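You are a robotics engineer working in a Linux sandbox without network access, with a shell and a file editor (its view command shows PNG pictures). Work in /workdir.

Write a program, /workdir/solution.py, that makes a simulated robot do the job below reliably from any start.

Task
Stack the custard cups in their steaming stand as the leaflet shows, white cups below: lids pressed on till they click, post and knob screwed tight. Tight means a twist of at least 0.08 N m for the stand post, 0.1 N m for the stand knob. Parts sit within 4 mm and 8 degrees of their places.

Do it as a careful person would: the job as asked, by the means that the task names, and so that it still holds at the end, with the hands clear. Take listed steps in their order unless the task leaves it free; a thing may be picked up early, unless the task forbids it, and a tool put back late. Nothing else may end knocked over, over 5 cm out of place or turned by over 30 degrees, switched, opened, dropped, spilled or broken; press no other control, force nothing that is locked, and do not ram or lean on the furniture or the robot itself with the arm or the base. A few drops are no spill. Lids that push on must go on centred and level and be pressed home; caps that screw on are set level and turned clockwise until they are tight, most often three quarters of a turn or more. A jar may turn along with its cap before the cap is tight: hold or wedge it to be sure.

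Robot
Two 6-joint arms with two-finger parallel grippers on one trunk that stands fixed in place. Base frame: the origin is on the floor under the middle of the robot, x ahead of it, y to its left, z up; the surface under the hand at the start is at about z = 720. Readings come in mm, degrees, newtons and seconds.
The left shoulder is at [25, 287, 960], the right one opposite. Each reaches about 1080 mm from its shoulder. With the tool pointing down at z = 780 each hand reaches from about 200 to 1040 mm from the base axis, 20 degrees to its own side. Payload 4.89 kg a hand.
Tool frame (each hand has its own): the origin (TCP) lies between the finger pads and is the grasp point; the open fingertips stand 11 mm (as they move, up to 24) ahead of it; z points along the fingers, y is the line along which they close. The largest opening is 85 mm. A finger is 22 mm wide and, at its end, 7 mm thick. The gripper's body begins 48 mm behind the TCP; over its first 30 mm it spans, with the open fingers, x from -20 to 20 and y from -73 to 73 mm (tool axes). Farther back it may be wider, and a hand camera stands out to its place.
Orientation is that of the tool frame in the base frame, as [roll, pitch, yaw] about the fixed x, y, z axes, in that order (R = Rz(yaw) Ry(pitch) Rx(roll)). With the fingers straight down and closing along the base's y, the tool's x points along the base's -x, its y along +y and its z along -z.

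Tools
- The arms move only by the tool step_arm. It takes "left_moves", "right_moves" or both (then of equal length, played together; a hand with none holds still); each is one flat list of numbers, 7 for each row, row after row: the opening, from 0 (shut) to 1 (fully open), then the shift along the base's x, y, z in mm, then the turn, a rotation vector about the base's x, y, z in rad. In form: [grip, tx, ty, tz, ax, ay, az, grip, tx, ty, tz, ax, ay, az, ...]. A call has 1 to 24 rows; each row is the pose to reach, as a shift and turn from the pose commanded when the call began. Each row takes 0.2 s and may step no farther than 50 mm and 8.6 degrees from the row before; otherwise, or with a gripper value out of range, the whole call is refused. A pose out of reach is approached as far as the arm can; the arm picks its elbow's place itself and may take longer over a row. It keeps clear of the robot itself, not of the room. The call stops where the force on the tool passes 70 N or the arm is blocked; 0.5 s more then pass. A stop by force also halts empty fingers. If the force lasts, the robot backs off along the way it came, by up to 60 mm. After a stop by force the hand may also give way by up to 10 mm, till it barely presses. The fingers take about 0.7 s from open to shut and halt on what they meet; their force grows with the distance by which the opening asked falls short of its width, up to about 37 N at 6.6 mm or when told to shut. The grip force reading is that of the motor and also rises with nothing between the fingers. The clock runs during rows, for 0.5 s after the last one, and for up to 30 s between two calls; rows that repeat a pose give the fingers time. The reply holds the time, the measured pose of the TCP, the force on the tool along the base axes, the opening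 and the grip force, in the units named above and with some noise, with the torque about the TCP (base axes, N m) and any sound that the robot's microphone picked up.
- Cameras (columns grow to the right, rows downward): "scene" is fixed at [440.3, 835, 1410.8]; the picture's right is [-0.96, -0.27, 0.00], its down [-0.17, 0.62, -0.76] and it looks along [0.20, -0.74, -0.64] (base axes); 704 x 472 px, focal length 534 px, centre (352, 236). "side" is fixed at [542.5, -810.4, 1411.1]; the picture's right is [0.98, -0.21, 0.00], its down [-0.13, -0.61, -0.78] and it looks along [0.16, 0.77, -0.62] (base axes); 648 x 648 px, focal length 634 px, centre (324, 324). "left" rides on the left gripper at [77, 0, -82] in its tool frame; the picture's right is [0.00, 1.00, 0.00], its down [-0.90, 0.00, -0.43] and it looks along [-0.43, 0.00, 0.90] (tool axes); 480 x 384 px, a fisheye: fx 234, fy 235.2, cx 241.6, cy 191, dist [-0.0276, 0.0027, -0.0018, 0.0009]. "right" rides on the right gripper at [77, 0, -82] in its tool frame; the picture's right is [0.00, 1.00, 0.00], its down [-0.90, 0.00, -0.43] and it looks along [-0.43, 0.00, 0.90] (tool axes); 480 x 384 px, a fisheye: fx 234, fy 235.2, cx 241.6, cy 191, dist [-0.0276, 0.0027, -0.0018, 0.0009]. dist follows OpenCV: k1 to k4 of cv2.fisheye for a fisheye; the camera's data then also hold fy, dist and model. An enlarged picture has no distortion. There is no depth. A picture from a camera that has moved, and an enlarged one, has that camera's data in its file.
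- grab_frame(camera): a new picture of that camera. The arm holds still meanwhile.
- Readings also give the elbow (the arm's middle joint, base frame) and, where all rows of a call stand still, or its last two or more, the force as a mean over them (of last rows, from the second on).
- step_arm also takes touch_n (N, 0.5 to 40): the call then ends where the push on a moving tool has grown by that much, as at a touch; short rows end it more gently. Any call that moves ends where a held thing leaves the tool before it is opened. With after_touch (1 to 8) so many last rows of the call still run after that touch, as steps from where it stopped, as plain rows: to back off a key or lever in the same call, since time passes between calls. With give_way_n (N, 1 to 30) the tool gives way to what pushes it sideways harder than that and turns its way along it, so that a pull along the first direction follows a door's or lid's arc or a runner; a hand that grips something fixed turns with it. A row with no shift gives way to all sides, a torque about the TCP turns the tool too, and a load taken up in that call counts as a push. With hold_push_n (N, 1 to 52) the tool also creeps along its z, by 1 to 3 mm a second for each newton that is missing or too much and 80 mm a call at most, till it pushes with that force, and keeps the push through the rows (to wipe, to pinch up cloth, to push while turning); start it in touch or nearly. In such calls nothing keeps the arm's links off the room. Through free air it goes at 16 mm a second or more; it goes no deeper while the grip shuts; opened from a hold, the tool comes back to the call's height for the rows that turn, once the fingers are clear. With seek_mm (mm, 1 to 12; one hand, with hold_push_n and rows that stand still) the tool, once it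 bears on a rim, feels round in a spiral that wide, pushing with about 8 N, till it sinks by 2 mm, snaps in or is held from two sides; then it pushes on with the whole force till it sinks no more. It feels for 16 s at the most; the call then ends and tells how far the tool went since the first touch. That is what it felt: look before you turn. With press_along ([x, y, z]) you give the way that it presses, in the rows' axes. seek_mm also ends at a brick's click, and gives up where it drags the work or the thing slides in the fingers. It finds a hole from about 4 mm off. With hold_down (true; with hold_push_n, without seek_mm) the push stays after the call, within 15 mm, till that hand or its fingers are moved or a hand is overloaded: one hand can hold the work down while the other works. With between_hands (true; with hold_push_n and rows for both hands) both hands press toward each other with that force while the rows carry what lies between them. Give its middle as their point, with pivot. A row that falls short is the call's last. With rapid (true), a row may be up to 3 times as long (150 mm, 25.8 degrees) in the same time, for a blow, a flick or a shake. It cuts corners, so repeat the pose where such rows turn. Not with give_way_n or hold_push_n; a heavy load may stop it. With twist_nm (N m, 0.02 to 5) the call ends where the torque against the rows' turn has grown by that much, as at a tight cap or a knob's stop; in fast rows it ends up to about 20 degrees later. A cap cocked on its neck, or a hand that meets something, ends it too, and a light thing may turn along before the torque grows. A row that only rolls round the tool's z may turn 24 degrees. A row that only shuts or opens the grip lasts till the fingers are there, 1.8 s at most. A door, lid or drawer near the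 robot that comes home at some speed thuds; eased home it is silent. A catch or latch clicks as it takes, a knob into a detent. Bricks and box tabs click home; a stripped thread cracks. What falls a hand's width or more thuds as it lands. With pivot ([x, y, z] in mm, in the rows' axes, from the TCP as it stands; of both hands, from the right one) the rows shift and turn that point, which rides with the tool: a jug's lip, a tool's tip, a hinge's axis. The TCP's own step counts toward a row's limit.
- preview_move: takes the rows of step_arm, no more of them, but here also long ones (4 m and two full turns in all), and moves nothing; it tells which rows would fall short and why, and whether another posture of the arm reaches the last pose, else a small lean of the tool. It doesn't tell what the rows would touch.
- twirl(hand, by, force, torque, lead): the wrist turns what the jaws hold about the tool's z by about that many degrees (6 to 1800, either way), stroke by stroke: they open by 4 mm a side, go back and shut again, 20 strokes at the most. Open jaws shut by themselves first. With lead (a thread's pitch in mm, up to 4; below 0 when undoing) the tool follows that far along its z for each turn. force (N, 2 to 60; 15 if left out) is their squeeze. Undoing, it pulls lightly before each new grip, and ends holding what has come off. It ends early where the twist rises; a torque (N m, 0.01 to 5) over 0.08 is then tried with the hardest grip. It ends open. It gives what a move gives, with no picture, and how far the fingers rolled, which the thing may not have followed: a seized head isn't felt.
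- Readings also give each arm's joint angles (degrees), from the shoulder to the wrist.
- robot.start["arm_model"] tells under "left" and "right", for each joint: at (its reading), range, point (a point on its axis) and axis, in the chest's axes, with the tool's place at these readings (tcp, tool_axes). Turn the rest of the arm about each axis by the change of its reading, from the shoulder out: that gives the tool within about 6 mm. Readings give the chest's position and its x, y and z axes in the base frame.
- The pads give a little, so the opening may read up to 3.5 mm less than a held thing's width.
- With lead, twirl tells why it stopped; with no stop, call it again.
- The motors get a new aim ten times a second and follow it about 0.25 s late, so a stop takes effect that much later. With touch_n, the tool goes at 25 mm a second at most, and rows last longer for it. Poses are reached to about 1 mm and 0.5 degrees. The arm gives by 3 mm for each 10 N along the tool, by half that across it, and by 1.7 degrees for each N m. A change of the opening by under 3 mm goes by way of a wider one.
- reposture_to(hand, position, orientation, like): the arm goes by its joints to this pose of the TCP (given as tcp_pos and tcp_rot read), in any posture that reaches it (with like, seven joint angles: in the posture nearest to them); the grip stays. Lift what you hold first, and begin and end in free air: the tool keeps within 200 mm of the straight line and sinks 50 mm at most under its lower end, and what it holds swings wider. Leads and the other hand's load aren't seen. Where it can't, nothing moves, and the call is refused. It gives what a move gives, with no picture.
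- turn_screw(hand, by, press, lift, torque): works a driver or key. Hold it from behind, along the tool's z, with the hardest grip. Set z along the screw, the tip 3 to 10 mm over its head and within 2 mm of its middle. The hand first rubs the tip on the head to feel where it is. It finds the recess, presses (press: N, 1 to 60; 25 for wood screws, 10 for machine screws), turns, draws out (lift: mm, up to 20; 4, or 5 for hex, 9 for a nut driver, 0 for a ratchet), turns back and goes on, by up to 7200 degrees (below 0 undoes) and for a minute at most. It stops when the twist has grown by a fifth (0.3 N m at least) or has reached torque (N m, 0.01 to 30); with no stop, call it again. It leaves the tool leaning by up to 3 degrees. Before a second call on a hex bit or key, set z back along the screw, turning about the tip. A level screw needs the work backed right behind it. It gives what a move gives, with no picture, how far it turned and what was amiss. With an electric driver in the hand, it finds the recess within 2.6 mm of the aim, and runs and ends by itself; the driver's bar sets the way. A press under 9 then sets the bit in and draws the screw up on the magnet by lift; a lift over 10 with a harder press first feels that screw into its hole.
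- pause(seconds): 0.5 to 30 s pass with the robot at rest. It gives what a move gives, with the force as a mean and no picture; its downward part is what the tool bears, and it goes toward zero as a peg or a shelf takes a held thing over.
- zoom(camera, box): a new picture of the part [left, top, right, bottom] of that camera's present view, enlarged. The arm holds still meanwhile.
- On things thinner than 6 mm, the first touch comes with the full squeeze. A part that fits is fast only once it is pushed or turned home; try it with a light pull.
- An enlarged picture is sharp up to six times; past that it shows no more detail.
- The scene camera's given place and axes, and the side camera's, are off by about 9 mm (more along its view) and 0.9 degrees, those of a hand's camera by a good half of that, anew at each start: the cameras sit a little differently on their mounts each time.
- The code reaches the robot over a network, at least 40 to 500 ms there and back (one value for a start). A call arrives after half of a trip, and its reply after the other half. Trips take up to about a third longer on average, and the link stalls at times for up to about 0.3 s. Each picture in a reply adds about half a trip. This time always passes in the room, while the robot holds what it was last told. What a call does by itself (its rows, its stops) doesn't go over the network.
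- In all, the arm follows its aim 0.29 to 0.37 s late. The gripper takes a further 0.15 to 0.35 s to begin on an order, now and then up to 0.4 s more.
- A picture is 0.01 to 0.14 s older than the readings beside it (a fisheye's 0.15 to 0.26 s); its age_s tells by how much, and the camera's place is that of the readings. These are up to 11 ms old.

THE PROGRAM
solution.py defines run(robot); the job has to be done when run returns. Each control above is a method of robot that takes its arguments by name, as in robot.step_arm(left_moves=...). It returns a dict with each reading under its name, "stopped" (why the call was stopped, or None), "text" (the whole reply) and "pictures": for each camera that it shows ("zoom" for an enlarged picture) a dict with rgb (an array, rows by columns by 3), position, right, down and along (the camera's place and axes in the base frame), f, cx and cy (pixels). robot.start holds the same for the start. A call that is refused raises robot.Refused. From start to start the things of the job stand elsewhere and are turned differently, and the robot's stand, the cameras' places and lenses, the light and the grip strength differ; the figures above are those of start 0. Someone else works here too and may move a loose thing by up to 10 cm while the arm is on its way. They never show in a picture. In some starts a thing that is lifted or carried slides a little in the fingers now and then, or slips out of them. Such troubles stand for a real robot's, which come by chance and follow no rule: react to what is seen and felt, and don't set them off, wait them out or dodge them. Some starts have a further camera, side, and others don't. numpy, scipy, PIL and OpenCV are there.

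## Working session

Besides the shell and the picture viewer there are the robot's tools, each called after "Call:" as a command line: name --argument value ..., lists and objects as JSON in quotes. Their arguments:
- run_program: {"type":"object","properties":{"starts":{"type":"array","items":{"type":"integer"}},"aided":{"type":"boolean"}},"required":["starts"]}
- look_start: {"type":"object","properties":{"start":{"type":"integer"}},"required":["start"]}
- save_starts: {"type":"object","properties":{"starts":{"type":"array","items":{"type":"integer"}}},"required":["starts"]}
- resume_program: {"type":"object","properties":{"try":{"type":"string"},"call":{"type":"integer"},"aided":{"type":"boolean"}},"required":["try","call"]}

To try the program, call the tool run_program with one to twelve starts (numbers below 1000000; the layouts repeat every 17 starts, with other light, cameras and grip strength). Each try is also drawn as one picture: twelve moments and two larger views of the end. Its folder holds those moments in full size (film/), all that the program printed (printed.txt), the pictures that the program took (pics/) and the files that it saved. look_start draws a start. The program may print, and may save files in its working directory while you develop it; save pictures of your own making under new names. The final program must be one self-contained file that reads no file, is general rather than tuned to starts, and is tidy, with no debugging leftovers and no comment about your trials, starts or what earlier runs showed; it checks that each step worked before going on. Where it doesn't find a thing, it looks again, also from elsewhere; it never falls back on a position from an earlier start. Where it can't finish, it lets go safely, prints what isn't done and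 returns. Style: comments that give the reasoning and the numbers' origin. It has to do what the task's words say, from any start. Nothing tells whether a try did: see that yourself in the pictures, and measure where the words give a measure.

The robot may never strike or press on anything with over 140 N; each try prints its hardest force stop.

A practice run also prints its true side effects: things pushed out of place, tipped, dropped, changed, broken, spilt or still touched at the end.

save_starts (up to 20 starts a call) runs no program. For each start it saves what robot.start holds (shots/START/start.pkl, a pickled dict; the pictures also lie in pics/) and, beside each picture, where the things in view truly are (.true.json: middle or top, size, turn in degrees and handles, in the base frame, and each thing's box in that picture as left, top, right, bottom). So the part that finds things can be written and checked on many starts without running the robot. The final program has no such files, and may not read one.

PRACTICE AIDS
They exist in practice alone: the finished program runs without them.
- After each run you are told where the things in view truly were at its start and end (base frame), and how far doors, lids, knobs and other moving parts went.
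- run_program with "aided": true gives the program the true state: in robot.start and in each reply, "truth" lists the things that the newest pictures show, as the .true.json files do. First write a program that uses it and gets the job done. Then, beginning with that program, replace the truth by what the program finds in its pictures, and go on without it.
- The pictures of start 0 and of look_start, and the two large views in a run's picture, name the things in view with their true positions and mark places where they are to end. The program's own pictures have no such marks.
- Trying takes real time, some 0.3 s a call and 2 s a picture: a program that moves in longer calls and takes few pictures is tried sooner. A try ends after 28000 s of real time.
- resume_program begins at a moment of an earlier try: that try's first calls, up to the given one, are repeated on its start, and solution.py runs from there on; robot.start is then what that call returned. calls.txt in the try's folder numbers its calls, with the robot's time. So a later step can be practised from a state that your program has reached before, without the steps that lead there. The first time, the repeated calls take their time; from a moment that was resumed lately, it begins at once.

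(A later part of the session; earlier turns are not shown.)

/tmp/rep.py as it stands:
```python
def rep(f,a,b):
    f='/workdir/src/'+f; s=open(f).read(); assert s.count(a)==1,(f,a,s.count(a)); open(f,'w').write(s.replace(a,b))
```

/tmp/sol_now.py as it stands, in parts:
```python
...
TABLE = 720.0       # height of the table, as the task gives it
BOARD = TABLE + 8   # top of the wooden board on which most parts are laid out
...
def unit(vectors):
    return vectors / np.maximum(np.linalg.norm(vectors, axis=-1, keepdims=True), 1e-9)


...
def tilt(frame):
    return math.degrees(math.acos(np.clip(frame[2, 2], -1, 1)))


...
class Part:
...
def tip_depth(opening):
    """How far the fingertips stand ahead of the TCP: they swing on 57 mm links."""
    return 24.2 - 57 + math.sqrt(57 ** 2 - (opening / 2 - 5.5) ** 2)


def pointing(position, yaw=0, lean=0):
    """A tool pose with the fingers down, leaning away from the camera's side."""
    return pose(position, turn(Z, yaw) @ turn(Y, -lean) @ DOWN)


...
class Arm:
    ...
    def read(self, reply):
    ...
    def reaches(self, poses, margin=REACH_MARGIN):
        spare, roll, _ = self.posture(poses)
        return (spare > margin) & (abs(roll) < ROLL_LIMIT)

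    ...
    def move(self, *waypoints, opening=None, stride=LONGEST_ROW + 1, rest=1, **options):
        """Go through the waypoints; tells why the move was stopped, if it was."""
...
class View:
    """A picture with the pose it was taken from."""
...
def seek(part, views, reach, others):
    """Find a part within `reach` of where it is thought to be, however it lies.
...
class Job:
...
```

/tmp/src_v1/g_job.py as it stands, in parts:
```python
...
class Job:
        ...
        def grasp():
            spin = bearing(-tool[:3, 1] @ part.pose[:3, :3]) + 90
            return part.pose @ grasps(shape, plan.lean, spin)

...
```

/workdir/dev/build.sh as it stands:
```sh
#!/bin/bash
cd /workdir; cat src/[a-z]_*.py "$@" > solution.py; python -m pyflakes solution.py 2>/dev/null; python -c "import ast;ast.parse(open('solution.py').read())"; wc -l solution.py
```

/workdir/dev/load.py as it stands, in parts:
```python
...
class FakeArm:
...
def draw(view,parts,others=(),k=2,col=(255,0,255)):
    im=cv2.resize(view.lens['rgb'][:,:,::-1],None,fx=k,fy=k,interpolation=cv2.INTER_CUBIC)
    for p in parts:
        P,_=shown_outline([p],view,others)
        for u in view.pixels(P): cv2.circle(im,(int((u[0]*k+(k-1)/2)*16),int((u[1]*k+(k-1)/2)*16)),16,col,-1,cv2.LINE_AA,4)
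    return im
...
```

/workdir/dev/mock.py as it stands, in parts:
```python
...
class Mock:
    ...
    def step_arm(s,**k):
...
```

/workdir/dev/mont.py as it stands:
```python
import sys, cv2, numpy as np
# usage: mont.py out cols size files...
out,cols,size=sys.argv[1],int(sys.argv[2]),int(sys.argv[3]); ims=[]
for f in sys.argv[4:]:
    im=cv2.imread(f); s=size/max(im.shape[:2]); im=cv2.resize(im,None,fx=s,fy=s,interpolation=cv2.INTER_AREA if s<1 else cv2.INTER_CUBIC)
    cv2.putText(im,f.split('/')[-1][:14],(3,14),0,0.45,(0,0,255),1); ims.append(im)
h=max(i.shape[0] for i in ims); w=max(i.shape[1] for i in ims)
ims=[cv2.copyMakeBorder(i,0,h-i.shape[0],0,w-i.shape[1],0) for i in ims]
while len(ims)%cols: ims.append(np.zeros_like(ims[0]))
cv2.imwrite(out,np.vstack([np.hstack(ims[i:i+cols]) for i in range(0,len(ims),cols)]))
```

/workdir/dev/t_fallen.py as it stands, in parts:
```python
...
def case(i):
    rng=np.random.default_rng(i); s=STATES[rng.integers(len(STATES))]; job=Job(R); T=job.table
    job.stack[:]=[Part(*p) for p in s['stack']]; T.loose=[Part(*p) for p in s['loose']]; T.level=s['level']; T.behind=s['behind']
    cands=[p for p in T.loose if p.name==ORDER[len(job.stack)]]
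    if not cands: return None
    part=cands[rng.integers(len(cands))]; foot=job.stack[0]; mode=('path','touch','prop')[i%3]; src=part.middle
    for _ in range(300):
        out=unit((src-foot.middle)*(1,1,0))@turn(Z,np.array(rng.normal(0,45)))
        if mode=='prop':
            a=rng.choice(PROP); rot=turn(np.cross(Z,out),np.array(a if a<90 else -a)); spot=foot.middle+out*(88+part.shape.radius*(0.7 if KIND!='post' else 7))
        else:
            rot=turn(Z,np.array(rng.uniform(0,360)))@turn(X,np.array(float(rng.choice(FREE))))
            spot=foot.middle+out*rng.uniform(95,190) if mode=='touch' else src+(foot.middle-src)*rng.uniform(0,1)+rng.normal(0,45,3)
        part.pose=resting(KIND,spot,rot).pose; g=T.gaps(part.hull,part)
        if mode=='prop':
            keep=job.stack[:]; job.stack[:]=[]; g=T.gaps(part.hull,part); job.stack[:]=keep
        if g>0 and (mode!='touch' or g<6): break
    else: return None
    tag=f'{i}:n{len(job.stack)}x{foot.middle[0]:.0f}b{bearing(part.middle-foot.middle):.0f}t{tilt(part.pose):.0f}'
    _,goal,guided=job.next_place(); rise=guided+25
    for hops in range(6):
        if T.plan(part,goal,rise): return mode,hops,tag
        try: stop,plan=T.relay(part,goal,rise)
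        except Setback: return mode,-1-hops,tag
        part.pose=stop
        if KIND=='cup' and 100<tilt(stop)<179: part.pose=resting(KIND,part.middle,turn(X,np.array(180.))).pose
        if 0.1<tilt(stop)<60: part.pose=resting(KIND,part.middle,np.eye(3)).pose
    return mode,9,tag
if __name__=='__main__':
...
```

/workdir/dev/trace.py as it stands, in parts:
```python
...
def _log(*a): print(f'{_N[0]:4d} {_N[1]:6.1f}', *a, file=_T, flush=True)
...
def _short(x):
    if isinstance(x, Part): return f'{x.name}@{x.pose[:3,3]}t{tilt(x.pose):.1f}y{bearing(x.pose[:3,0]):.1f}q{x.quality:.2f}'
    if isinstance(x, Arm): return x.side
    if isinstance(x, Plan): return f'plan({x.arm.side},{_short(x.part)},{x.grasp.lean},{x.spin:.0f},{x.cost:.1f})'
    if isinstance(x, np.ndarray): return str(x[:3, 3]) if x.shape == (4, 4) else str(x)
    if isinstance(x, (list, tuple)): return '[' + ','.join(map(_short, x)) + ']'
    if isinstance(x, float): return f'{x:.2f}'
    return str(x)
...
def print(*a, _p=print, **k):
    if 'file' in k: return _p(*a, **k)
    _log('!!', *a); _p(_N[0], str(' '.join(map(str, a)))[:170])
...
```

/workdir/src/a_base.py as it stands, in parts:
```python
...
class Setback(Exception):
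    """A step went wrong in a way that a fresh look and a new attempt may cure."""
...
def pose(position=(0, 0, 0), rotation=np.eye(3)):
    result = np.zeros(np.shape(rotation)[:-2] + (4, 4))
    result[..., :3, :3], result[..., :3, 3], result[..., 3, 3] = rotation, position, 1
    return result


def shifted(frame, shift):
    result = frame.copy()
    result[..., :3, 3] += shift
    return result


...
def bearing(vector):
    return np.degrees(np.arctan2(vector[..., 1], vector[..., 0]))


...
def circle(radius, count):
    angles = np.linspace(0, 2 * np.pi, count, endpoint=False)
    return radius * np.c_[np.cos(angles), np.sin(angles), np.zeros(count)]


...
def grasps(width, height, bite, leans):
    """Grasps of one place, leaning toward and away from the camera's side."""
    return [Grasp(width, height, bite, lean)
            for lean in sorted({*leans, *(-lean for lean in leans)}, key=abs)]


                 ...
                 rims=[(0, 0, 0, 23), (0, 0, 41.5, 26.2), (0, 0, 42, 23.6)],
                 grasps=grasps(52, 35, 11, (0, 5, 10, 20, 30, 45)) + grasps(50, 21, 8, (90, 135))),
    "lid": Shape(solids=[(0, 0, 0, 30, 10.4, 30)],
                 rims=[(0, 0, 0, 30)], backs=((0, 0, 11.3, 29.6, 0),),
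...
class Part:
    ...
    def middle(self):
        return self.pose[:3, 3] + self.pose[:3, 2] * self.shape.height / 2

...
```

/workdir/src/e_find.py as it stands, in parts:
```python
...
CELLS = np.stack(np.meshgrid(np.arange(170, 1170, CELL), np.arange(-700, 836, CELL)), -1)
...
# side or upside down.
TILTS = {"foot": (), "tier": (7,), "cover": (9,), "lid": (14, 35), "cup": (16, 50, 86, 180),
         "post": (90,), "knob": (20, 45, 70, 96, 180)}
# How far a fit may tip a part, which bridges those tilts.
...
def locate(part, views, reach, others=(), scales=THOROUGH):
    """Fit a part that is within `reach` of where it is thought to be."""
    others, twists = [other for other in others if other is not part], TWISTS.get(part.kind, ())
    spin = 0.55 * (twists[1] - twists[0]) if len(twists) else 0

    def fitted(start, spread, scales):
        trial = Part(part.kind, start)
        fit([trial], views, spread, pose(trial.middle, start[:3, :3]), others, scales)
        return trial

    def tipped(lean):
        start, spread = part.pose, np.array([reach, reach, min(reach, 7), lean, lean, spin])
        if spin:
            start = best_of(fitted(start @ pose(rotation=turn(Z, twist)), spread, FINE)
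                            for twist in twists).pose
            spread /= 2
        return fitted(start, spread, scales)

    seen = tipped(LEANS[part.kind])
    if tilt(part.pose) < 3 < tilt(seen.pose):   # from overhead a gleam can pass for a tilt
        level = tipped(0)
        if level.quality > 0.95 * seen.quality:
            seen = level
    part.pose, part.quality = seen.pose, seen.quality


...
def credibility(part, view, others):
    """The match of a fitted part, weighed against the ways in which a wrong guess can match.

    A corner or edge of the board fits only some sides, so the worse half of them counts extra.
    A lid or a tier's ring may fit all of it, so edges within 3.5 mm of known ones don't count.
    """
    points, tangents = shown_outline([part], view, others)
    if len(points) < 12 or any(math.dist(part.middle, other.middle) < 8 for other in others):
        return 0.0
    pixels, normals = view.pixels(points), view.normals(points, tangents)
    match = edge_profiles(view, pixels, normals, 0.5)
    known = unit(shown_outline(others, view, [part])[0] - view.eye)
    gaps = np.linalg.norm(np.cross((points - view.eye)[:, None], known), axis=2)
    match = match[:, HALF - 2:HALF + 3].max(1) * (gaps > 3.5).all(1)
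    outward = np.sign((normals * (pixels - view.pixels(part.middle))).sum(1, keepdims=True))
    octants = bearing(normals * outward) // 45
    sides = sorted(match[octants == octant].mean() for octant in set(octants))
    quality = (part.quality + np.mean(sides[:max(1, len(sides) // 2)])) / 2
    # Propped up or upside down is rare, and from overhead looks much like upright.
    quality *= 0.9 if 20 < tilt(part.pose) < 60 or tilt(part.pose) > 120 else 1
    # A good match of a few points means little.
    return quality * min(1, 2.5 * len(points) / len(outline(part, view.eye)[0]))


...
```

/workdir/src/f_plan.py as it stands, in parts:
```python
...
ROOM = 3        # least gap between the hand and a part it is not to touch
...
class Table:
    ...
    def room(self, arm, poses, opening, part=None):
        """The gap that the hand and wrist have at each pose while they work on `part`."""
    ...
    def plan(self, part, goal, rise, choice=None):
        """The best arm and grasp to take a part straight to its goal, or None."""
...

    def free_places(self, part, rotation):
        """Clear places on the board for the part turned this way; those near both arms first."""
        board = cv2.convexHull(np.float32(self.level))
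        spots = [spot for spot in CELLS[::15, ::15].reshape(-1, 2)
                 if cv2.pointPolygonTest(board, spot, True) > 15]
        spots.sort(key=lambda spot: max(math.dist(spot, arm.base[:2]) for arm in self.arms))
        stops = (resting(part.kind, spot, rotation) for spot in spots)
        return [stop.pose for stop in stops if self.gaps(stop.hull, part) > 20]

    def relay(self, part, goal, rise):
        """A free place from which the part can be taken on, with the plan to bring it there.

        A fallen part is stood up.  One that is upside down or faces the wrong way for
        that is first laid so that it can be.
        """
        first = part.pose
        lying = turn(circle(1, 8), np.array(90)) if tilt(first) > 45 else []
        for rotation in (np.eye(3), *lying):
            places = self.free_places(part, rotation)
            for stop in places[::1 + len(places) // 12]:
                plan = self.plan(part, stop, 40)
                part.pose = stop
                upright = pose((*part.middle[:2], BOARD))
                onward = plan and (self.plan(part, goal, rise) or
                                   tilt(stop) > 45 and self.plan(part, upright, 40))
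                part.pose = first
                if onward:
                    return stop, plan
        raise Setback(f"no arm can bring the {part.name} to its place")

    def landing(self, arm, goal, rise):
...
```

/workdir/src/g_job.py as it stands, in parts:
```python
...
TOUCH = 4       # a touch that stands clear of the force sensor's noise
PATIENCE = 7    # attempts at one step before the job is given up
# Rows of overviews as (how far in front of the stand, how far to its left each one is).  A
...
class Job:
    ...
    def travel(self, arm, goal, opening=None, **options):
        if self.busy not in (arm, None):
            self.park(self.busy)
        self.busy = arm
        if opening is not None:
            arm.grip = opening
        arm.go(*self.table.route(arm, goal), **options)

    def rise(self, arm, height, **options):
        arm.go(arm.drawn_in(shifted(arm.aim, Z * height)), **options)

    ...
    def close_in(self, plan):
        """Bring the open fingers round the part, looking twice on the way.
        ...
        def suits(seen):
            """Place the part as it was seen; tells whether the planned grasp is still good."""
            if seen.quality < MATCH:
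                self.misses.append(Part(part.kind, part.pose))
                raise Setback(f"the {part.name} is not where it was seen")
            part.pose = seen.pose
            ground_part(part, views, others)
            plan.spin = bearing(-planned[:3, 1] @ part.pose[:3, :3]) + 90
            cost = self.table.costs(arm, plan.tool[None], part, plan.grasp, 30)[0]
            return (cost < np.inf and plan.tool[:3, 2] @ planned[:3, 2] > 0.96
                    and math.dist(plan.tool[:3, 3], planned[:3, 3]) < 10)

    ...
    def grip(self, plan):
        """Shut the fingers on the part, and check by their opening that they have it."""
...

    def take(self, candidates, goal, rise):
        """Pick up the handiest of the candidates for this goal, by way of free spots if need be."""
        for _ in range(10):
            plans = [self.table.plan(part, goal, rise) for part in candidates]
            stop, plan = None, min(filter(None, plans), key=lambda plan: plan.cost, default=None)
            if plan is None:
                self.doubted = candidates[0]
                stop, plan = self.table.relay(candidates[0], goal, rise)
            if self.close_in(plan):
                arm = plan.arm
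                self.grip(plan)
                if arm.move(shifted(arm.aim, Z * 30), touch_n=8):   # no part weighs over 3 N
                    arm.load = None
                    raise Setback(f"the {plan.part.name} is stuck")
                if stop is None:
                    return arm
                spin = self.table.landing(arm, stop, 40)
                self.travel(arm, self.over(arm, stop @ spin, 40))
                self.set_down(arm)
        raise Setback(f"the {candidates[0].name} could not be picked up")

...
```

```bash
cd /workdir && python - <<'EOF'
import sys; sys.path.insert(0,'/tmp')
from rep import rep
rep('a_base.py',"""                 grasps=grasps(52, 35, 11, (0, 5, 10, 20, 30, 45)) + grasps(50, 21, 8, (90, 135))),""",
"""                 grasps=grasps(52, 35, 11, (0, 5, 10, 20, 30, 45))
                 + grasps(52, 21, 8, (90, 120, 135, 150))),""")
rep('e_find.py',"""TILTS = {"foot": (), "tier": (7,), "cover": (9,), "lid": (14, 35), "cup": (16, 50, 86, 180),
         "post": (90,), "knob": (20, 45, 70, 96, 180)}""",
"""TILTS = {"foot": (), "tier": (7,), "cover": (9,), "lid": (14, 35), "post": (90,),
         "cup": (16, 50, 86, 120, 150, 180), "knob": (20, 45, 70, 96, 180)}""")
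rep('e_find.py',"""        level = tipped(0)
        if level.quality > 0.95 * seen.quality:
""","""        level = tipped(0)                       # and the dark knob's own edges hardly show
        if level.quality > (0.85 if part.kind == "knob" else 0.95) * seen.quality:
""")
rep('e_find.py',"""# from overhead a gleam can pass for a tilt
""","""# from overhead a gleam can pass for a tilt,
""")
rep('f_plan.py',"""    def free_places(self, part, rotation):
        \"\"\"Clear places on the board for the part turned this way; those near both arms first.\"\"\"
        board = cv2.convexHull(np.float32(self.level))
        spots = [spot for spot in CELLS[::15, ::15].reshape(-1, 2)
                 if cv2.pointPolygonTest(board, spot, True) > 15]
""","""    def inland(self, spot):
        \"\"\"How far a spot lies inside the area that is known to be board.\"\"\"
        return cv2.pointPolygonTest(cv2.convexHull(np.float32(self.level)), spot[:2], True)

    def free_places(self, part, rotation):
        \"\"\"Clear places on the board for the part turned this way; those near both arms first.\"\"\"
        spots = [spot for spot in CELLS[::15, ::15].reshape(-1, 2) if self.inland(spot) > 15]
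""")
rep('f_plan.py',"""        that is first laid so that it can be.
""","""        that is first laid so that it can be.  Both are None if no grasp has room.
""")
rep('f_plan.py',"""        raise Setback(f"no arm can bring the {part.name} to its place")
""","""        return None, None

    def shove(self, part):
        \"\"\"An arm, and the poses along which its shut fingers push a hemmed-in part free.

        Pushed 70 mm along the stand's edge, a cup gains the 20 mm that a finger needs.
        \"\"\"
        hull, options = part.hull, []
        height = max(part.middle[2] - 8, part.bottom + 3)   # low, so that it slides and doesn't tip
        for push in circle(1, 24):
            shifts = np.outer(np.linspace(0, 70, 5), push)
            gaps = self.gaps(hull + shifts[:, None], part)
            if (gaps.min() < min(gaps[0], ROOM) - 1
                    or self.inland(part.middle + shifts[-1]) < min(self.inland(part.middle), 0)):
                continue
            behind = part.middle - push * (((part.middle - hull) @ push).max() + 18)
            for arm, side, lean in product(self.arms, (90, -90), (0, 20, -20, 40, -40)):
                tips = pointing((*behind[:2], height + abs(lean) / 5), bearing(push) + side, lean)
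                start = tips @ pose(Z * -tip_depth(0))
                way = np.array([shifted(start, 1.1 * shift) for shift in shifts])
                if (arm.reaches(np.r_[way, shifted(way, Z * 60)]).all()
                        and self.room(arm, way, 0, part).min() > ROOM):
                    options.append((min(gaps[-1], 40) - abs(lean) / 10, arm, way))
        if not options:
            raise Setback(f"no arm can bring the {part.name} to its place")
        return max(options, key=lambda option: option[0])[1:]
""")
rep('g_job.py',"""    def take(self, candidates, goal, rise):""","""    def push_free(self, part):
        \"\"\"Slide a part out from where the fingers cannot get round it; the next look checks it.\"\"\"
        arm, way = self.table.shove(part)
        self.travel(arm, shifted(way[0], Z * 60), opening=0)
        if arm.move(way[0], touch_n=TOUCH) or arm.move(way[-1], touch_n=STUCK):
            raise Setback(f"the {part.name} could not be pushed free")
        part.pose = shifted(part.pose, (way[-1] - way[0])[:3, 3] / 1.1)
        self.rise(arm, 60)

    def take(self, candidates, goal, rise):""")
rep('g_job.py',"""            if self.close_in(plan):
                arm = plan.arm
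                self.grip(plan)
                if arm.move(shifted(arm.aim, Z * 30), touch_n=8):   # no part weighs over 3 N
""","""            if plan is None:
                self.push_free(candidates[0])
            elif self.close_in(plan):
                arm = plan.arm
                self.grip(plan)
                if arm.move(shifted(arm.aim, Z * 30), touch_n=STUCK):
""")
rep('g_job.py',"""PATIENCE = 7 ""","""STUCK = 8       # more than it takes to move a free part, since none weighs over 3 N
PATIENCE = 7 """)
s=open('dev/t_fallen.py').read()
s=s.replace("""        try: stop,plan=T.relay(part,goal,rise)
        except Setback: return mode,-1-hops,tag
""","""        stop,plan=T.relay(part,goal,rise)
        if plan is None:
            try: arm,way=T.shove(part)
            except Setback: return mode,-1-hops,tag
            stop=shifted(part.pose,(way[-1]-way[0])[:3,3]/1.1)
""")
open('dev/t_fallen.py','w').write(s)
EOF
timeout 570 python dev/t_fallen.py cup 120
```

```text
cup path {-1: 2, 0: 13, 1: 21, 2: 4} 93:n3x878b165t86 111:n3x902b-174t180
cup touch {-1: 4, 0: 11, 1: 19, 2: 6} 40:n11x912b-43t0 49:n11x847b-20t86 109:n10x913b-55t86 112:n10x827b-54t180
cup prop {-1: 2, 0: 20, 1: 11, 2: 7} 14:n12x878b-58t125 47:n12x897b-75t150
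s 196
```

```bash
cd /workdir && python - <<'EOF'
import sys; sys.path.insert(0,'/tmp')
from rep import rep
rep('f_plan.py',"""        for push in circle(1, 24):
            shifts = np.outer(np.linspace(0, 70, 5), push)
""","""        for push, length in product(circle(1, 24), (45, 80)):
            shifts = np.outer(np.linspace(0, length, 5), push)
""")
rep('f_plan.py',"shifted(start, 1.1 * shift)","shifted(start, shift)")
rep('f_plan.py',"Pushed 70 mm along the stand's edge, a cup gains the 20 mm that a finger needs.",
"Pushed 80 mm along the stand's edge, a cup gains the 20 mm that a finger needs.")
rep('f_plan.py',"""            behind = part.middle - push""","""            # The shut fingers stand out by 13 mm, and come down 5 mm clear of it.
            behind = part.middle - push""")
rep('g_job.py',"[:3, 3] / 1.1)","[:3, 3])")
s=open('dev/t_fallen.py').read().replace("/1.1",""); open('dev/t_fallen.py','w').write(s)
EOF
cat > dev/t_prop.py <<'EOF'
exec(open('/workdir/dev/load.py').read())
d='/workdir/runs/025_start145'; ims=[]
for n in (392,404,422,524,569,291,295,319):
    s=pickle.load(open(f'{d}/v{n:04d}.pkl','rb')); a=FakeArm(s['side']); a.pose=s['tool']; a.opening=s['opening']; a.mount=s['mount']
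    im=cv2.imread(f'{d}/v{n:04d}.jpg'); i=im.astype(int); m=((np.minimum(i[...,0],i[...,2])-i[...,1])>12).astype(np.uint8)
    im=cv2.inpaint(im,cv2.dilate(m,np.ones((2,2),np.uint8)),2,cv2.INPAINT_NS)
    v=View(dict(s['lens'],rgb=im[:,:,::-1].copy()),a); lead=Part(*s['parts'][0]); others=[Part(*p) for p in s['others']]
    t0=time.time(); r=seek(lead,[v],60,others); print(n,r.middle,round(tilt(r.pose)),round(r.quality,2),round(time.time()-t0,1))
    cv2.imwrite(f'/tmp/p{n}.jpg',draw(v,[r],others,1,(0,255,0))); ims.append(f'/tmp/p{n}.jpg')
os.system('python dev/mont.py /tmp/m.png 4 330 '+' '.join(ims))
EOF
python dev/t_prop.py & timeout 500 python dev/t_fallen.py cup 120; wait
```

```text
392 [836.83 132.95 762.83] 149 0.26 2.4
404 [837.85 133.95 761.19] 151 0.25 2.1
422 [847.47 122.63 739.14] 166 0.3 2.2
524 [843.26 120.79 736.86] 168 0.27 2.3
569 [840.55 133.11 752.94] 29 0.24 2.5
291 [755.48  17.29 749.37] 176 0.28 2.3
295 [755.08  18.12 750.56] 176 0.33 2.4
319 [758.75  14.24 738.56] 7 0.26 2.4
cup path {-1: 2, 0: 13, 1: 21, 2: 4} 93:n3x878b165t86 111:n3x902b-174t180
cup touch {-2: 1, -1: 3, 0: 11, 1: 19, 2: 6} 40:n11x912b-43t0 49:n11x847b-20t86 109:n10x913b-55t86 112:n10x827b-54t180
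cup prop {-1: 2, 0: 20, 1: 11, 2: 7} 14:n12x878b-58t125 47:n12x897b-75t150
s 212
```

View /tmp/m.png

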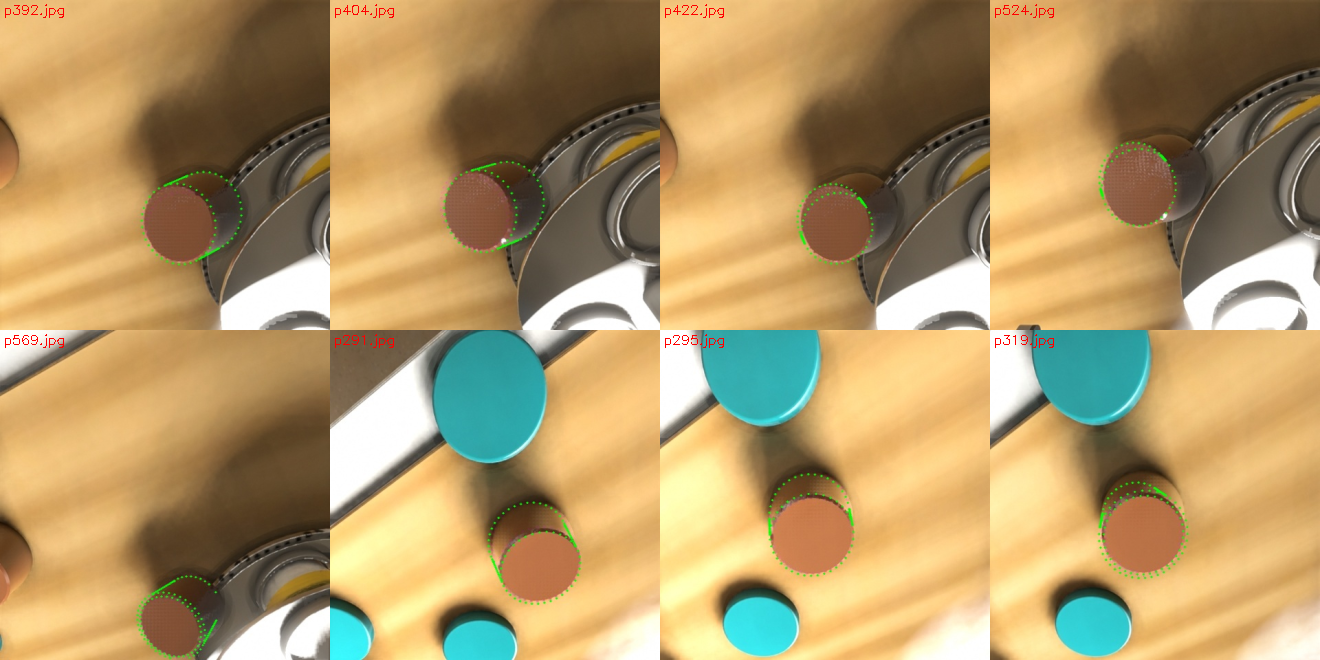

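```bash
cd /workdir && python - <<'EOF'
import sys; sys.path.insert(0,'/tmp')
from rep import rep
rep('e_find.py',"""    # A good match of a few points means little.
""","""    # Nothing lies under the table's top, but a picture may put it 2 mm or so too far away.
    quality /= 1 + max(0, TABLE - 2 - part.bottom) / 15
    # A good match of a few points means little.
""")
EOF
python dev/t_prop.py
cat > dev/probe_push.py <<'EOF'


# ---- dev probe: drop cups against the stand, force pushes; ends after the first lid
_travel0 = Job.travel; _DONE = set(); _PUSHED = set()
def _travel(self, arm, goal, opening=None, **options):
    key = arm.load and arm.load.kind in ('cup', 'lid') and len(self.stack)
    n = int(abs(self.robot.start['left_tcp_pos'][0] * 10))
    if key and key not in _DONE:
        _DONE.add(key); foot = self.stack[0]; out = unit((arm.load.middle - foot.middle) * (1, 1, 0))
        r, h = ((96, 70), (104, 110), (92, 40), (100, 90))[(n + key) % 4]
        spot = shifted(arm.aim, (*(foot.middle + out * r - arm.load.middle)[:2], BOARD + h - arm.load.bottom))
        _travel0(self, arm, spot); _log('INJECT', key, r, h, _short(arm.load))
        for g in (arm.grasp.width + 14, arm.grip):
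            r = self.robot.step_arm(**{arm.side + '_moves': [g / 85, 0, 0, 0, 0, 0, 0] * 4})
        r['stopped'] = 'left the tool'; arm.read(r)
    return _travel0(self, arm, goal, opening, **options)
Job.travel = _travel
_take0 = Job.take
def _take(self, candidates, goal, rise):
    key = len(self.stack)
    if key in _DONE:
        candidates = candidates[-1:]
        if key not in _PUSHED and key != 4:
            _PUSHED.add(key); self.doubted = candidates[0]; self.push_free(candidates[0])
    return _take0(self, candidates, goal, rise)
Job.take = _take
_undone0 = Job.undone
Job.undone = lambda self: _undone0(self) if len(self.stack) < 7 else []
EOF
dev/build.sh dev/trace.py dev/probe_push.py; timeout 300 python dev/mock.py 0 9 | cut -c1-200
```

```text
392 [836.83 132.95 762.83] 149 0.26 1.5
404 [837.85 133.95 761.19] 151 0.25 1.4
422 [836.8  132.55 762.81] 149 0.27 1.4
524 [837.36 133.1  761.93] 150 0.25 1.4
569 [840.55 133.11 752.94] 29 0.24 1.3
291 [755.48  17.29 749.37] 176 0.28 1.3
295 [755.08  18.12 750.56] 176 0.33 1.3
319 [758.75  14.24 738.56] 7 0.22 1.3
1961 solution.py
0 stack 18 t 844 calls 384 high 87 cpu 11 po:r10/2 ti:l35/7 cu:l-5/1 cu:r10/3 cu:r10/2 li:l0/1 li:l0/2 li:r0/2 ti:l0/0 cu:l0/1 cu:r10/3 cu:r0/2 li:l0/1 li:l5/1 li:r0/0 co:l0/2 kn:r90/3 kn:l30/9 []
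9 stack 18 t 768 calls 360 high 62 cpu 9 fo:l0/1 po:r40/11 ti:l35/7 cu:l-5/3 cu:l-5/5 cu:l10/2 li:l0/0 li:l5/2 li:l10/2 ti:l30/6 cu:l0/1 cu:l5/2 cu:r30/7 li:l0/1 li:l5/2 li:l0/1 co:l0/2 kn:l20/4 []
```

Call:
run_program --starts '[145,142,144]'

```text
start 145: the program ran to its end; ended at 1243 s after 482 calls; force stops 0; side effects: none; picture: runs/026_start145/film.png
truly, at the start (base frame, mm): stand foot middle [931.0, 199.0, 742.0], turned -89.0 degrees; cup tier middle [932.0, 407.0, 756.0], turned -89.0 degrees; vanilla custard cup middle [797.0, 469.0, 749.0], turned 15.0 degrees; vanilla custard cup middle [792.0, 269.0, 749.0], turned -89.0 degrees; vanilla custard cup middle [794.0, 339.0, 749.0], turned 170.0 degrees; cup tier middle [940.0, -9.0, 756.0], turned -89.0 degrees; chocolate custard cup middle [768.0, 83.0, 749.0], turned -66.0 degrees; chocolate custard cup middle [715.0, -210.0, 749.0], turned -36.0 degrees; chocolate custard cup middle [864.0, -310.0, 741.0], turned 75.0 degrees; drip cover middle [718.0, 612.0, 737.0], turned -78.0 degrees; stand post middle [979.0, -170.0, 799.0], turned -89.0 degrees; cup lid middle [703.0, 382.0, 734.0], turned 33.0 degrees; cup lid middle [686.0, 278.0, 734.0], turned 116.0 degrees; cup lid middle [710.0, 175.0, 734.0], turned -89.0 degrees; cup lid middle [811.0, -56.0, 734.0], turned 95.0 degrees; cup lid middle [672.0, 35.0, 734.0], turned -117.0 degrees
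truly, at the end (base frame, mm): stand foot middle [903.0, 215.0, 742.0], turned -88.0 degrees; cup tier middle [903.0, 215.0, 772.0], turned -90.0 degrees; vanilla custard cup middle [856.0, 340.0, 753.0], turned 13.0 degrees; vanilla custard cup middle [792.0, 269.0, 749.0], turned -89.0 degrees; vanilla custard cup middle [794.0, 339.0, 749.0], turned 170.0 degrees; cup tier middle [940.0, -9.0, 756.0], turned -89.0 degrees; chocolate custard cup middle [768.0, 83.0, 749.0], turned -66.0 degrees; chocolate custard cup middle [715.0, -210.0, 749.0], turned -36.0 degrees; chocolate custard cup middle [864.0, -310.0, 741.0], turned 75.0 degrees; drip cover middle [718.0, 612.0, 737.0], turned -78.0 degrees; stand post middle [903.0, 215.0, 816.0], turned -55.0 degrees; cup lid middle [703.0, 382.0, 734.0], turned 33.0 degrees; cup lid middle [686.0, 278.0, 734.0], turned 116.0 degrees; cup lid middle [710.0, 175.0, 734.0], turned -89.0 degrees; cup lid middle [811.0, -56.0, 734.0], turned 95.0 degrees; cup lid middle [672.0, 35.0, 734.0], turned -117.0 degrees
117 Setback with 3 parts stacked: the white cup slipped out of the fingers
181 Setback with 3 parts stacked: the white cup is not where it was seen
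240 Setback with 3 parts stacked: the white cup is not where it was seen
299 Setback with 3 parts stacked: the white cup is not where it was seen
358 Setback with 3 parts stacked: the white cup is not where it was seen
417 Setback with 3 parts stacked: the white cup is not where it was seen
478 Setback with 3 parts stacked: the white cup is not where it was seen
478 Not done: stack the white cup, stack the white cup, stack the white cup, stack the yellow lid, stack the yellow lid, stack the yellow lid, stack the tier, stack the brown
482 stacked 3 cpu 205

start 142: the program ran to its end; ended at 2700 s after 1035 calls; force stops 0; side effects: none; picture: runs/026_start142/film.png
truly, at the start (base frame, mm): stand foot middle [528.0, 190.0, 742.0], turned -90.0 degrees; cup tier middle [533.0, 398.0, 756.0], turned -90.0 degrees; vanilla custard cup middle [407.0, 353.0, 749.0], turned -92.0 degrees; vanilla custard cup middle [395.0, 428.0, 749.0], turned -5.0 degrees; vanilla custard cup middle [394.0, 197.0, 749.0], turned 93.0 degrees; cup tier middle [533.0, -18.0, 756.0], turned -90.0 degrees; chocolate custard cup middle [383.0, 103.0, 749.0], turned -2.0 degrees; chocolate custard cup middle [390.0, -43.0, 749.0], turned -90.0 degrees; chocolate custard cup middle [624.0, -156.0, 749.0], turned 1.0 degrees; drip cover middle [341.0, 558.0, 737.0], turned -1.0 degrees; stand post middle [568.0, -180.0, 799.0], turned -90.0 degrees; cup lid middle [273.0, 341.0, 734.0], turned 167.0 degrees; cup lid middle [306.0, 263.0, 734.0], turned -90.0 degrees; cup lid middle [293.0, 176.0, 734.0], turned -180.0 degrees; cup lid middle [265.0, 84.0, 734.0], turned 125.0 degrees; cup lid middle [301.0, -128.0, 734.0], turned 42.0 degrees
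truly, at the end (base frame, mm): stand foot middle [528.0, 190.0, 742.0], turned -90.0 degrees; cup tier middle [533.0, 398.0, 756.0], turned -90.0 degrees; vanilla custard cup middle [555.0, 236.0, 769.0], turned -82.0 degrees; vanilla custard cup middle [456.0, 304.0, 753.0], turned 36.0 degrees; vanilla custard cup middle [474.0, 192.0, 769.0], turned 150.0 degrees; cup tier middle [527.0, 191.0, 772.0], turned -90.0 degrees; chocolate custard cup middle [383.0, 103.0, 749.0], turned -2.0 degrees; chocolate custard cup middle [390.0, -43.0, 749.0], turned -90.0 degrees; chocolate custard cup middle [624.0, -156.0, 749.0], turned 1.0 degrees; drip cover middle [341.0, 558.0, 737.0], turned -1.0 degrees; stand post middle [528.0, 190.0, 816.0], turned -56.0 degrees; cup lid middle [273.0, 341.0, 734.0], turned 167.0 degrees; cup lid middle [306.0, 263.0, 734.0], turned -90.0 degrees; cup lid middle [293.0, 176.0, 734.0], turned -180.0 degrees; cup lid middle [265.0, 84.0, 734.0], turned 126.0 degrees; cup lid middle [301.0, -128.0, 734.0], turned 42.0 degrees
94 Setback with 2 parts stacked: the tier does not sit in its place
158 Setback with 3 parts stacked: the white cup slipped out of the fingers
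224 Setback with 4 parts stacked: the white cup slipped out of the fingers
288 Setback with 4 parts stacked: the white cup is not where it was seen
350 Setback with 4 parts stacked: the white cup is not where it was seen
432 Setback with 4 parts stacked: the white cup is not where it was seen
500 Setback with 4 parts stacked: the white cup is not where it was seen
562 Setback with 4 parts stacked: the white cup was not found
643 Setback with 5 parts stacked: the white cup is not where it was seen
716 Setback with 5 parts stacked: the white cup is not where it was seen
779 Setback with 5 parts stacked: the white cup was not found
841 Setback with 5 parts stacked: the white cup was not found
906 Setback with 5 parts stacked: the white cup is not where it was seen
971 Setback with 5 parts stacked: the white cup is not where it was seen
1032 Setback with 5 parts stacked: the white cup was not found
1032 Not done: stack the white cup, stack the yellow lid, stack the yellow lid, stack the yellow lid, stack the tier, stack the brown cup, stack the brown cup, stack the brown
1035 stacked 5 cpu 473

start 144: the program ran to its end; ended at 1235 s after 528 calls; force stops 0; side effects: none; picture: runs/026_start144/film.png
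truly, at the start (base frame, mm): stand foot middle [828.0, 40.0, 742.0], turned -90.0 degrees; cup tier middle [833.0, 248.0, 756.0], turned -90.0 degrees; vanilla custard cup middle [698.0, 212.0, 749.0], turned 116.0 degrees; vanilla custard cup middle [678.0, 126.0, 749.0], turned -67.0 degrees; vanilla custard cup middle [673.0, -14.0, 749.0], turned 156.0 degrees; cup tier middle [833.0, -168.0, 756.0], turned -90.0 degrees; chocolate custard cup middle [690.0, -101.0, 749.0], turned -90.0 degrees; chocolate custard cup middle [778.0, -381.0, 749.0], turned -123.0 degrees; chocolate custard cup middle [559.0, -344.0, 747.0], turned 51.0 degrees; drip cover middle [660.0, 375.0, 737.0], turned -90.0 degrees; stand post middle [868.0, -330.0, 799.0], turned -90.0 degrees; cup lid middle [606.0, 205.0, 734.0], turned -90.0 degrees; cup lid middle [578.0, 103.0, 734.0], turned 73.0 degrees; cup lid middle [585.0, 13.0, 734.0], turned -7.0 degrees; cup lid middle [578.0, -76.0, 734.0], turned -83.0 degrees; cup lid middle [627.0, -180.0, 734.0], turned -33.0 degrees
truly, at the end (base frame, mm): stand foot middle [827.0, 40.0, 742.0], turned -91.0 degrees; cup tier middle [833.0, 248.0, 756.0], turned -90.0 degrees; vanilla custard cup middle [855.0, 84.0, 769.0], turned 159.0 degrees; vanilla custard cup middle [852.0, -6.0, 769.0], turned -104.0 degrees; vanilla custard cup middle [774.0, 41.0, 769.0], turned 35.0 degrees; cup tier middle [827.0, 39.0, 772.0], turned -91.0 degrees; chocolate custard cup middle [690.0, -101.0, 749.0], turned -90.0 degrees; chocolate custard cup middle [778.0, -381.0, 749.0], turned -123.0 degrees; chocolate custard cup middle [558.0, -344.0, 747.0], turned 51.0 degrees; drip cover middle [660.0, 375.0, 737.0], turned -90.0 degrees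; stand post middle [827.0, 40.0, 816.0], turned -67.0 degrees; cup lid middle [606.0, 205.0, 734.0], turned -90.0 degrees; cup lid middle [698.0, 129.0, 734.0], turned 45.0 degrees; cup lid middle [585.0, 13.0, 734.0], turned -7.0 degrees; cup lid middle [578.0, -76.0, 734.0], turned -83.0 degrees; cup lid middle [627.0, -180.0, 734.0], turned -33.0 degrees
113 Setback with 3 parts stacked: the white cup slipped out of the fingers
207 Setback with 4 parts stacked: the white cup slipped out of the fingers
241 Setback with 5 parts stacked: the white cup slipped out of the fingers
286 Setback with 6 parts stacked: the yellow lid slipped out of the fingers
329 Setback with 6 parts stacked: the yellow lid would not go into its place
367 Setback with 6 parts stacked: the yellow lid would not go into its place
406 Setback with 6 parts stacked: the yellow lid would not go into its place
444 Setback with 6 parts stacked: the yellow lid would not go into its place
482 Setback with 6 parts stacked: the yellow lid would not go into its place
521 Setback with 6 parts stacked: the yellow lid would not go into its place
521 Not done: stack the yellow lid, stack the yellow lid, stack the yellow lid, stack the tier, stack the brown cup, stack the brown cup, stack the brown cup, stack the teal 
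528 stacked 6 cpu 102
```

```bash
cd /workdir; f(){ awk -v a=$2 -v b=$3 '$1>=a && $1<=b' runs/026_start$1/trace.txt | grep -v "      fit\|step_arm\|q0\.0\|q0\.1[0-6]\|> lower\|< lower\|recover\|free_hand\|stack_next\|> take" | cut -c1-150; }; echo 145; f 145 115 245; echo 142; f 142 222 352
```

```text
145
 115  372.1 INJECT 3 104 110 white cup@[862.9 311.1 837.2]t0.0y-0.0q0.38
 117  376.2 !! Setback with 3 parts stacked: the white cup slipped out of the fingers
 119  380.0 > hunt white cup@[862.9 311.1 837.2]t0.0y-0.0q0.38
 121  382.5       seek 1 60 cup@[905.  282.6 761.9]t17.1y0.6q0.18 d [ 44.3 -34.  -76.2]
 123  386.8       seek 1 60 cup@[915.9 262.5 795.5]t162.0y-121.2q0.24 d [-7.1  1.4  7.4]
 136  421.2       seek 1 60 cup@[842.5 336.  742.2]t60.9y-1.2q0.25 d [12.4 13.3  3.6]
 140  430.3       seek 1 60 cup@[852.5 359.5 748.3]t98.3y12.4q0.24 d [-35.1 -12.3  -3.2]
 142  433.6       seek 1 60 cup@[847.9 337.8 774. ]t146.2y179.9q0.21 d [5.3 0.5 8.5]
 147  448.0       seek 1 60 cup@[ 760.8 -189.4  750.6]t82.9y1.4q0.17 d [-38.7 -19.8   4.6]
 160  476.4       seek 1 60 cup@[828.2 217.7 740.7]t9.0y0.3q0.19 d [29.2 22.5 12.5]
 162  480.9       seek 1 60 cup@[851.2 359.5 748.1]t98.1y12.4q0.23 d [-44.4 -12.3  -3.3]
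 164  484.8       seek 1 60 cup@[856.7 337.7 764. ]t175.4y0.0q0.20 d [-6.9 22.  -4.9]
 166  488.1       seek 1 60 cup@[846.9 337.6 775.3]t146.2y179.9q0.22 d [4.3 0.3 9.8]
 168  492.9       seek 1 60 cup@[671.9  48.1 733.8]t7.8y-0.2q0.21 d [-48.8 -37.3   5.6]
 170  497.9       seek 1 60 cup@[919.8 254.  793.4]t163.0y-117.5q0.27 d [-28.6  42.9   9.2]
 172  502.2       seek 1 60 cup@[852.2 222.8 751. ]t19.0y-1.4q0.20 d [-32.1 -34.8   5.8]
 174  506.4       seek 1 60 cup@[845.7 211.  744.7]t3.1y0.0q0.25 d [-32.6  40.    0.6]
 174  506.4 > push_free white cup@[919.8 254.  793.4]t163.0y-117.5q0.27
 178  521.5 > close_in plan(left,white cup@[876.4 242.3 793.4]t163.0y-117.5q0.27,120,340,16.8)
 181  530.2 !! Setback with 3 parts stacked: the white cup is not where it was seen
 183  535.0 > hunt white cup@[876.4 242.3 793.4]t163.0y-117.5q0.27
 185  539.9       seek 1 60 cup@[844.4 214.  751.2]t8.6y0.7q0.22 d [-35.9 -29.5  -2.3]
 187  544.0       seek 1 60 cup@[914.2 262.7 798.7]t151.9y180.0q0.22 d [-5.5  1.4 12.1]
 202  584.2       seek 1 60 cup@[840.9 335.8 744.7]t60.8y-0.8q0.25 d [10.7 14.8  6.2]
 204  588.2       seek 1 60 cup@[852.7 359.5 747.3]t98.6y12.7q0.22 d [-34.8 -12.3  -4.3]
 206  591.6       seek 1 60 cup@[844.2 334.1 738.7]t62.2y-0.8q0.26 d [ 8.3 -2.7 -0.3]
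 208  596.1       seek 1 60 cup@[699.7 183.4 728.9]t3.0y0.3q0.24 d [-16.2 -43.5   0.9]
 226  641.0       seek 1 60 cup@[842.7 332.2 738.5]t75.4y1.5q0.21 d [-39.6 -17.7  -4.8]
 228  645.0       seek 1 60 cup@[856.3 337.7 764.7]t174.8y0.1q0.20 d [-7.5 22.  -4.2]
 230  648.4       seek 1 60 cup@[838.8 336.4 749.2]t61.8y-1.2q0.30 d [ 4.8 -0.2 10.4]
 232  653.3       seek 1 60 cup@[676.8  41.9 734.5]t17.5y-0.2q0.22 d [-48.2 -40.6   5.5]
 234  658.3       seek 1 60 cup@[928.8 272.6 746.1]t25.6y-0.4q0.24 d [-26.2  48.8   0. ]
 236  662.5       seek 1 60 cup@[837.2 208.7 752.8]t20.3y-1.3q0.19 d [-37.2 -43.5   7.5]
 238  666.9       seek 1 60 cup@[844.7 212.  741.6]t1.0y0.0q0.24 d [-32.8  39.8  -2.5]
 238  666.9 > close_in plan(left,white cup@[838.8 336.4 749.2]t61.8y-1.2q0.30,45,350,8.4)
 240  672.0       seek 1 20 cup@[839.8 332.9 748.9]t76.6y-7.9q0.17 d [ 2.8 -2.8 -5.3]
 240  672.0 !! Setback with 3 parts stacked: the white cup is not where it was seen
 242  676.8 > hunt white cup@[838.8 336.4 749.2]t61.8y-1.2q0.30
 244  679.9       seek 1 60 cup@[838.8 336.3 749.6]t64.7y-1.7q0.28 d [ 0.5  0.1 -0.6]
142
 222  651.0 INJECT 4 96 70 white cup@[481.3 273.8 797.9]t0.0y-0.0q0.34
 224  654.7 !! Setback with 4 parts stacked: the white cup slipped out of the fingers
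 226  657.8 > hunt white cup@[481.3 273.8 797.9]t0.0y-0.0q0.34
 228  661.3       seek 1 60 cup@[454.  303.7 719.8]t7.5y0.2q0.20 d [-24.8  29.1 -78.3]
 230  664.9       seek 1 60 cup@[541.  241.2 796.7]t162.0y179.8q0.23 d [-7.3  3.6  8.6]
 242  692.5       seek 1 60 cup@[450.8 301.2 772. ]t152.4y118.9q0.24 d [16.1  1.4  5.3]
 250  718.9       seek 1 60 cup@[451.7 301.3 771.4]t154.3y118.8q0.23 d [ 6.2 -3.   4.5]
 267  759.9       seek 1 60 cup@[446.1 319.4 746.2]t100.9y49.0q0.21 d [13.8  6.6 -6.2]
 278  791.3       seek 1 60 cup@[445.7 319.  745.9]t101.2y49.1q0.22 d [ 5.3  0.2 -6.6]
 282  800.1       seek 1 60 cup@[545.4 232.5 794.2]t158.5y-179.5q0.22 d [-25.4  44.1  10.5]
 284  803.9       seek 1 60 cup@[471.4 202.1 780. ]t14.0y1.6q0.19 d [-35.8 -29.2  35.3]
 286  807.7       seek 1 60 cup@[469.  191.1 813.5]t168.9y0.2q0.20 d [-30.1  43.3  28.8]
 286  807.7 > close_in plan(left,white cup@[450.8 301.2 772. ]t152.4y118.9q0.24,120,280,15.2)
 288  815.6 !! Setback with 4 parts stacked: the white cup is not where it was seen
 290  819.8 > hunt white cup@[450.8 301.2 772. ]t152.4y118.9q0.24
 292  823.5       seek 1 60 cup@[452.7 301.4 772.6]t153.3y-119.3q0.21 d [1.7 3.6 0.5]
 304  851.0       seek 1 60 cup@[448.  302.  777.1]t149.7y-180.0q0.21 d [10.3  2.9 10.9]
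 312  876.6       seek 1 60 cup@[452.9 301.8 770.2]t154.8y118.9q0.24 d [ 7.4 -2.2  3.1]
 329  917.6       seek 1 60 cup@[450.4 301.9 774.9]t150.9y-180.0q0.23 d [12.3  4.9  8.5]
 340  948.0       seek 1 60 cup@[449.9 302.2 776.2]t151.2y-119.8q0.21 d [ 5.8 -0.9  9.7]
 344  956.7       seek 1 60 cup@[545.2 232.9 793.5]t158.4y-179.6q0.23 d [-25.5  44.4   9.8]
 346  960.4       seek 1 60 cup@[460.9 202.7 779.5]t4.5y-0.1q0.19 d [-40.6 -30.7  35.3]
 348  964.1       seek 1 60 cup@[469.1 190.9 814.1]t173.8y-0.1q0.18 d [-31.7  43.9  29.1]
 348  964.1 > close_in plan(left,white cup@[452.9 301.8 770.2]t154.8y118.9q0.24,120,280,17.5)
 350  972.3 !! Setback with 4 parts stacked: the white cup is not where it was seen
 352  976.5 > hunt white cup@[452.9 301.8 770.2]t154.8y118.9q0.24
```

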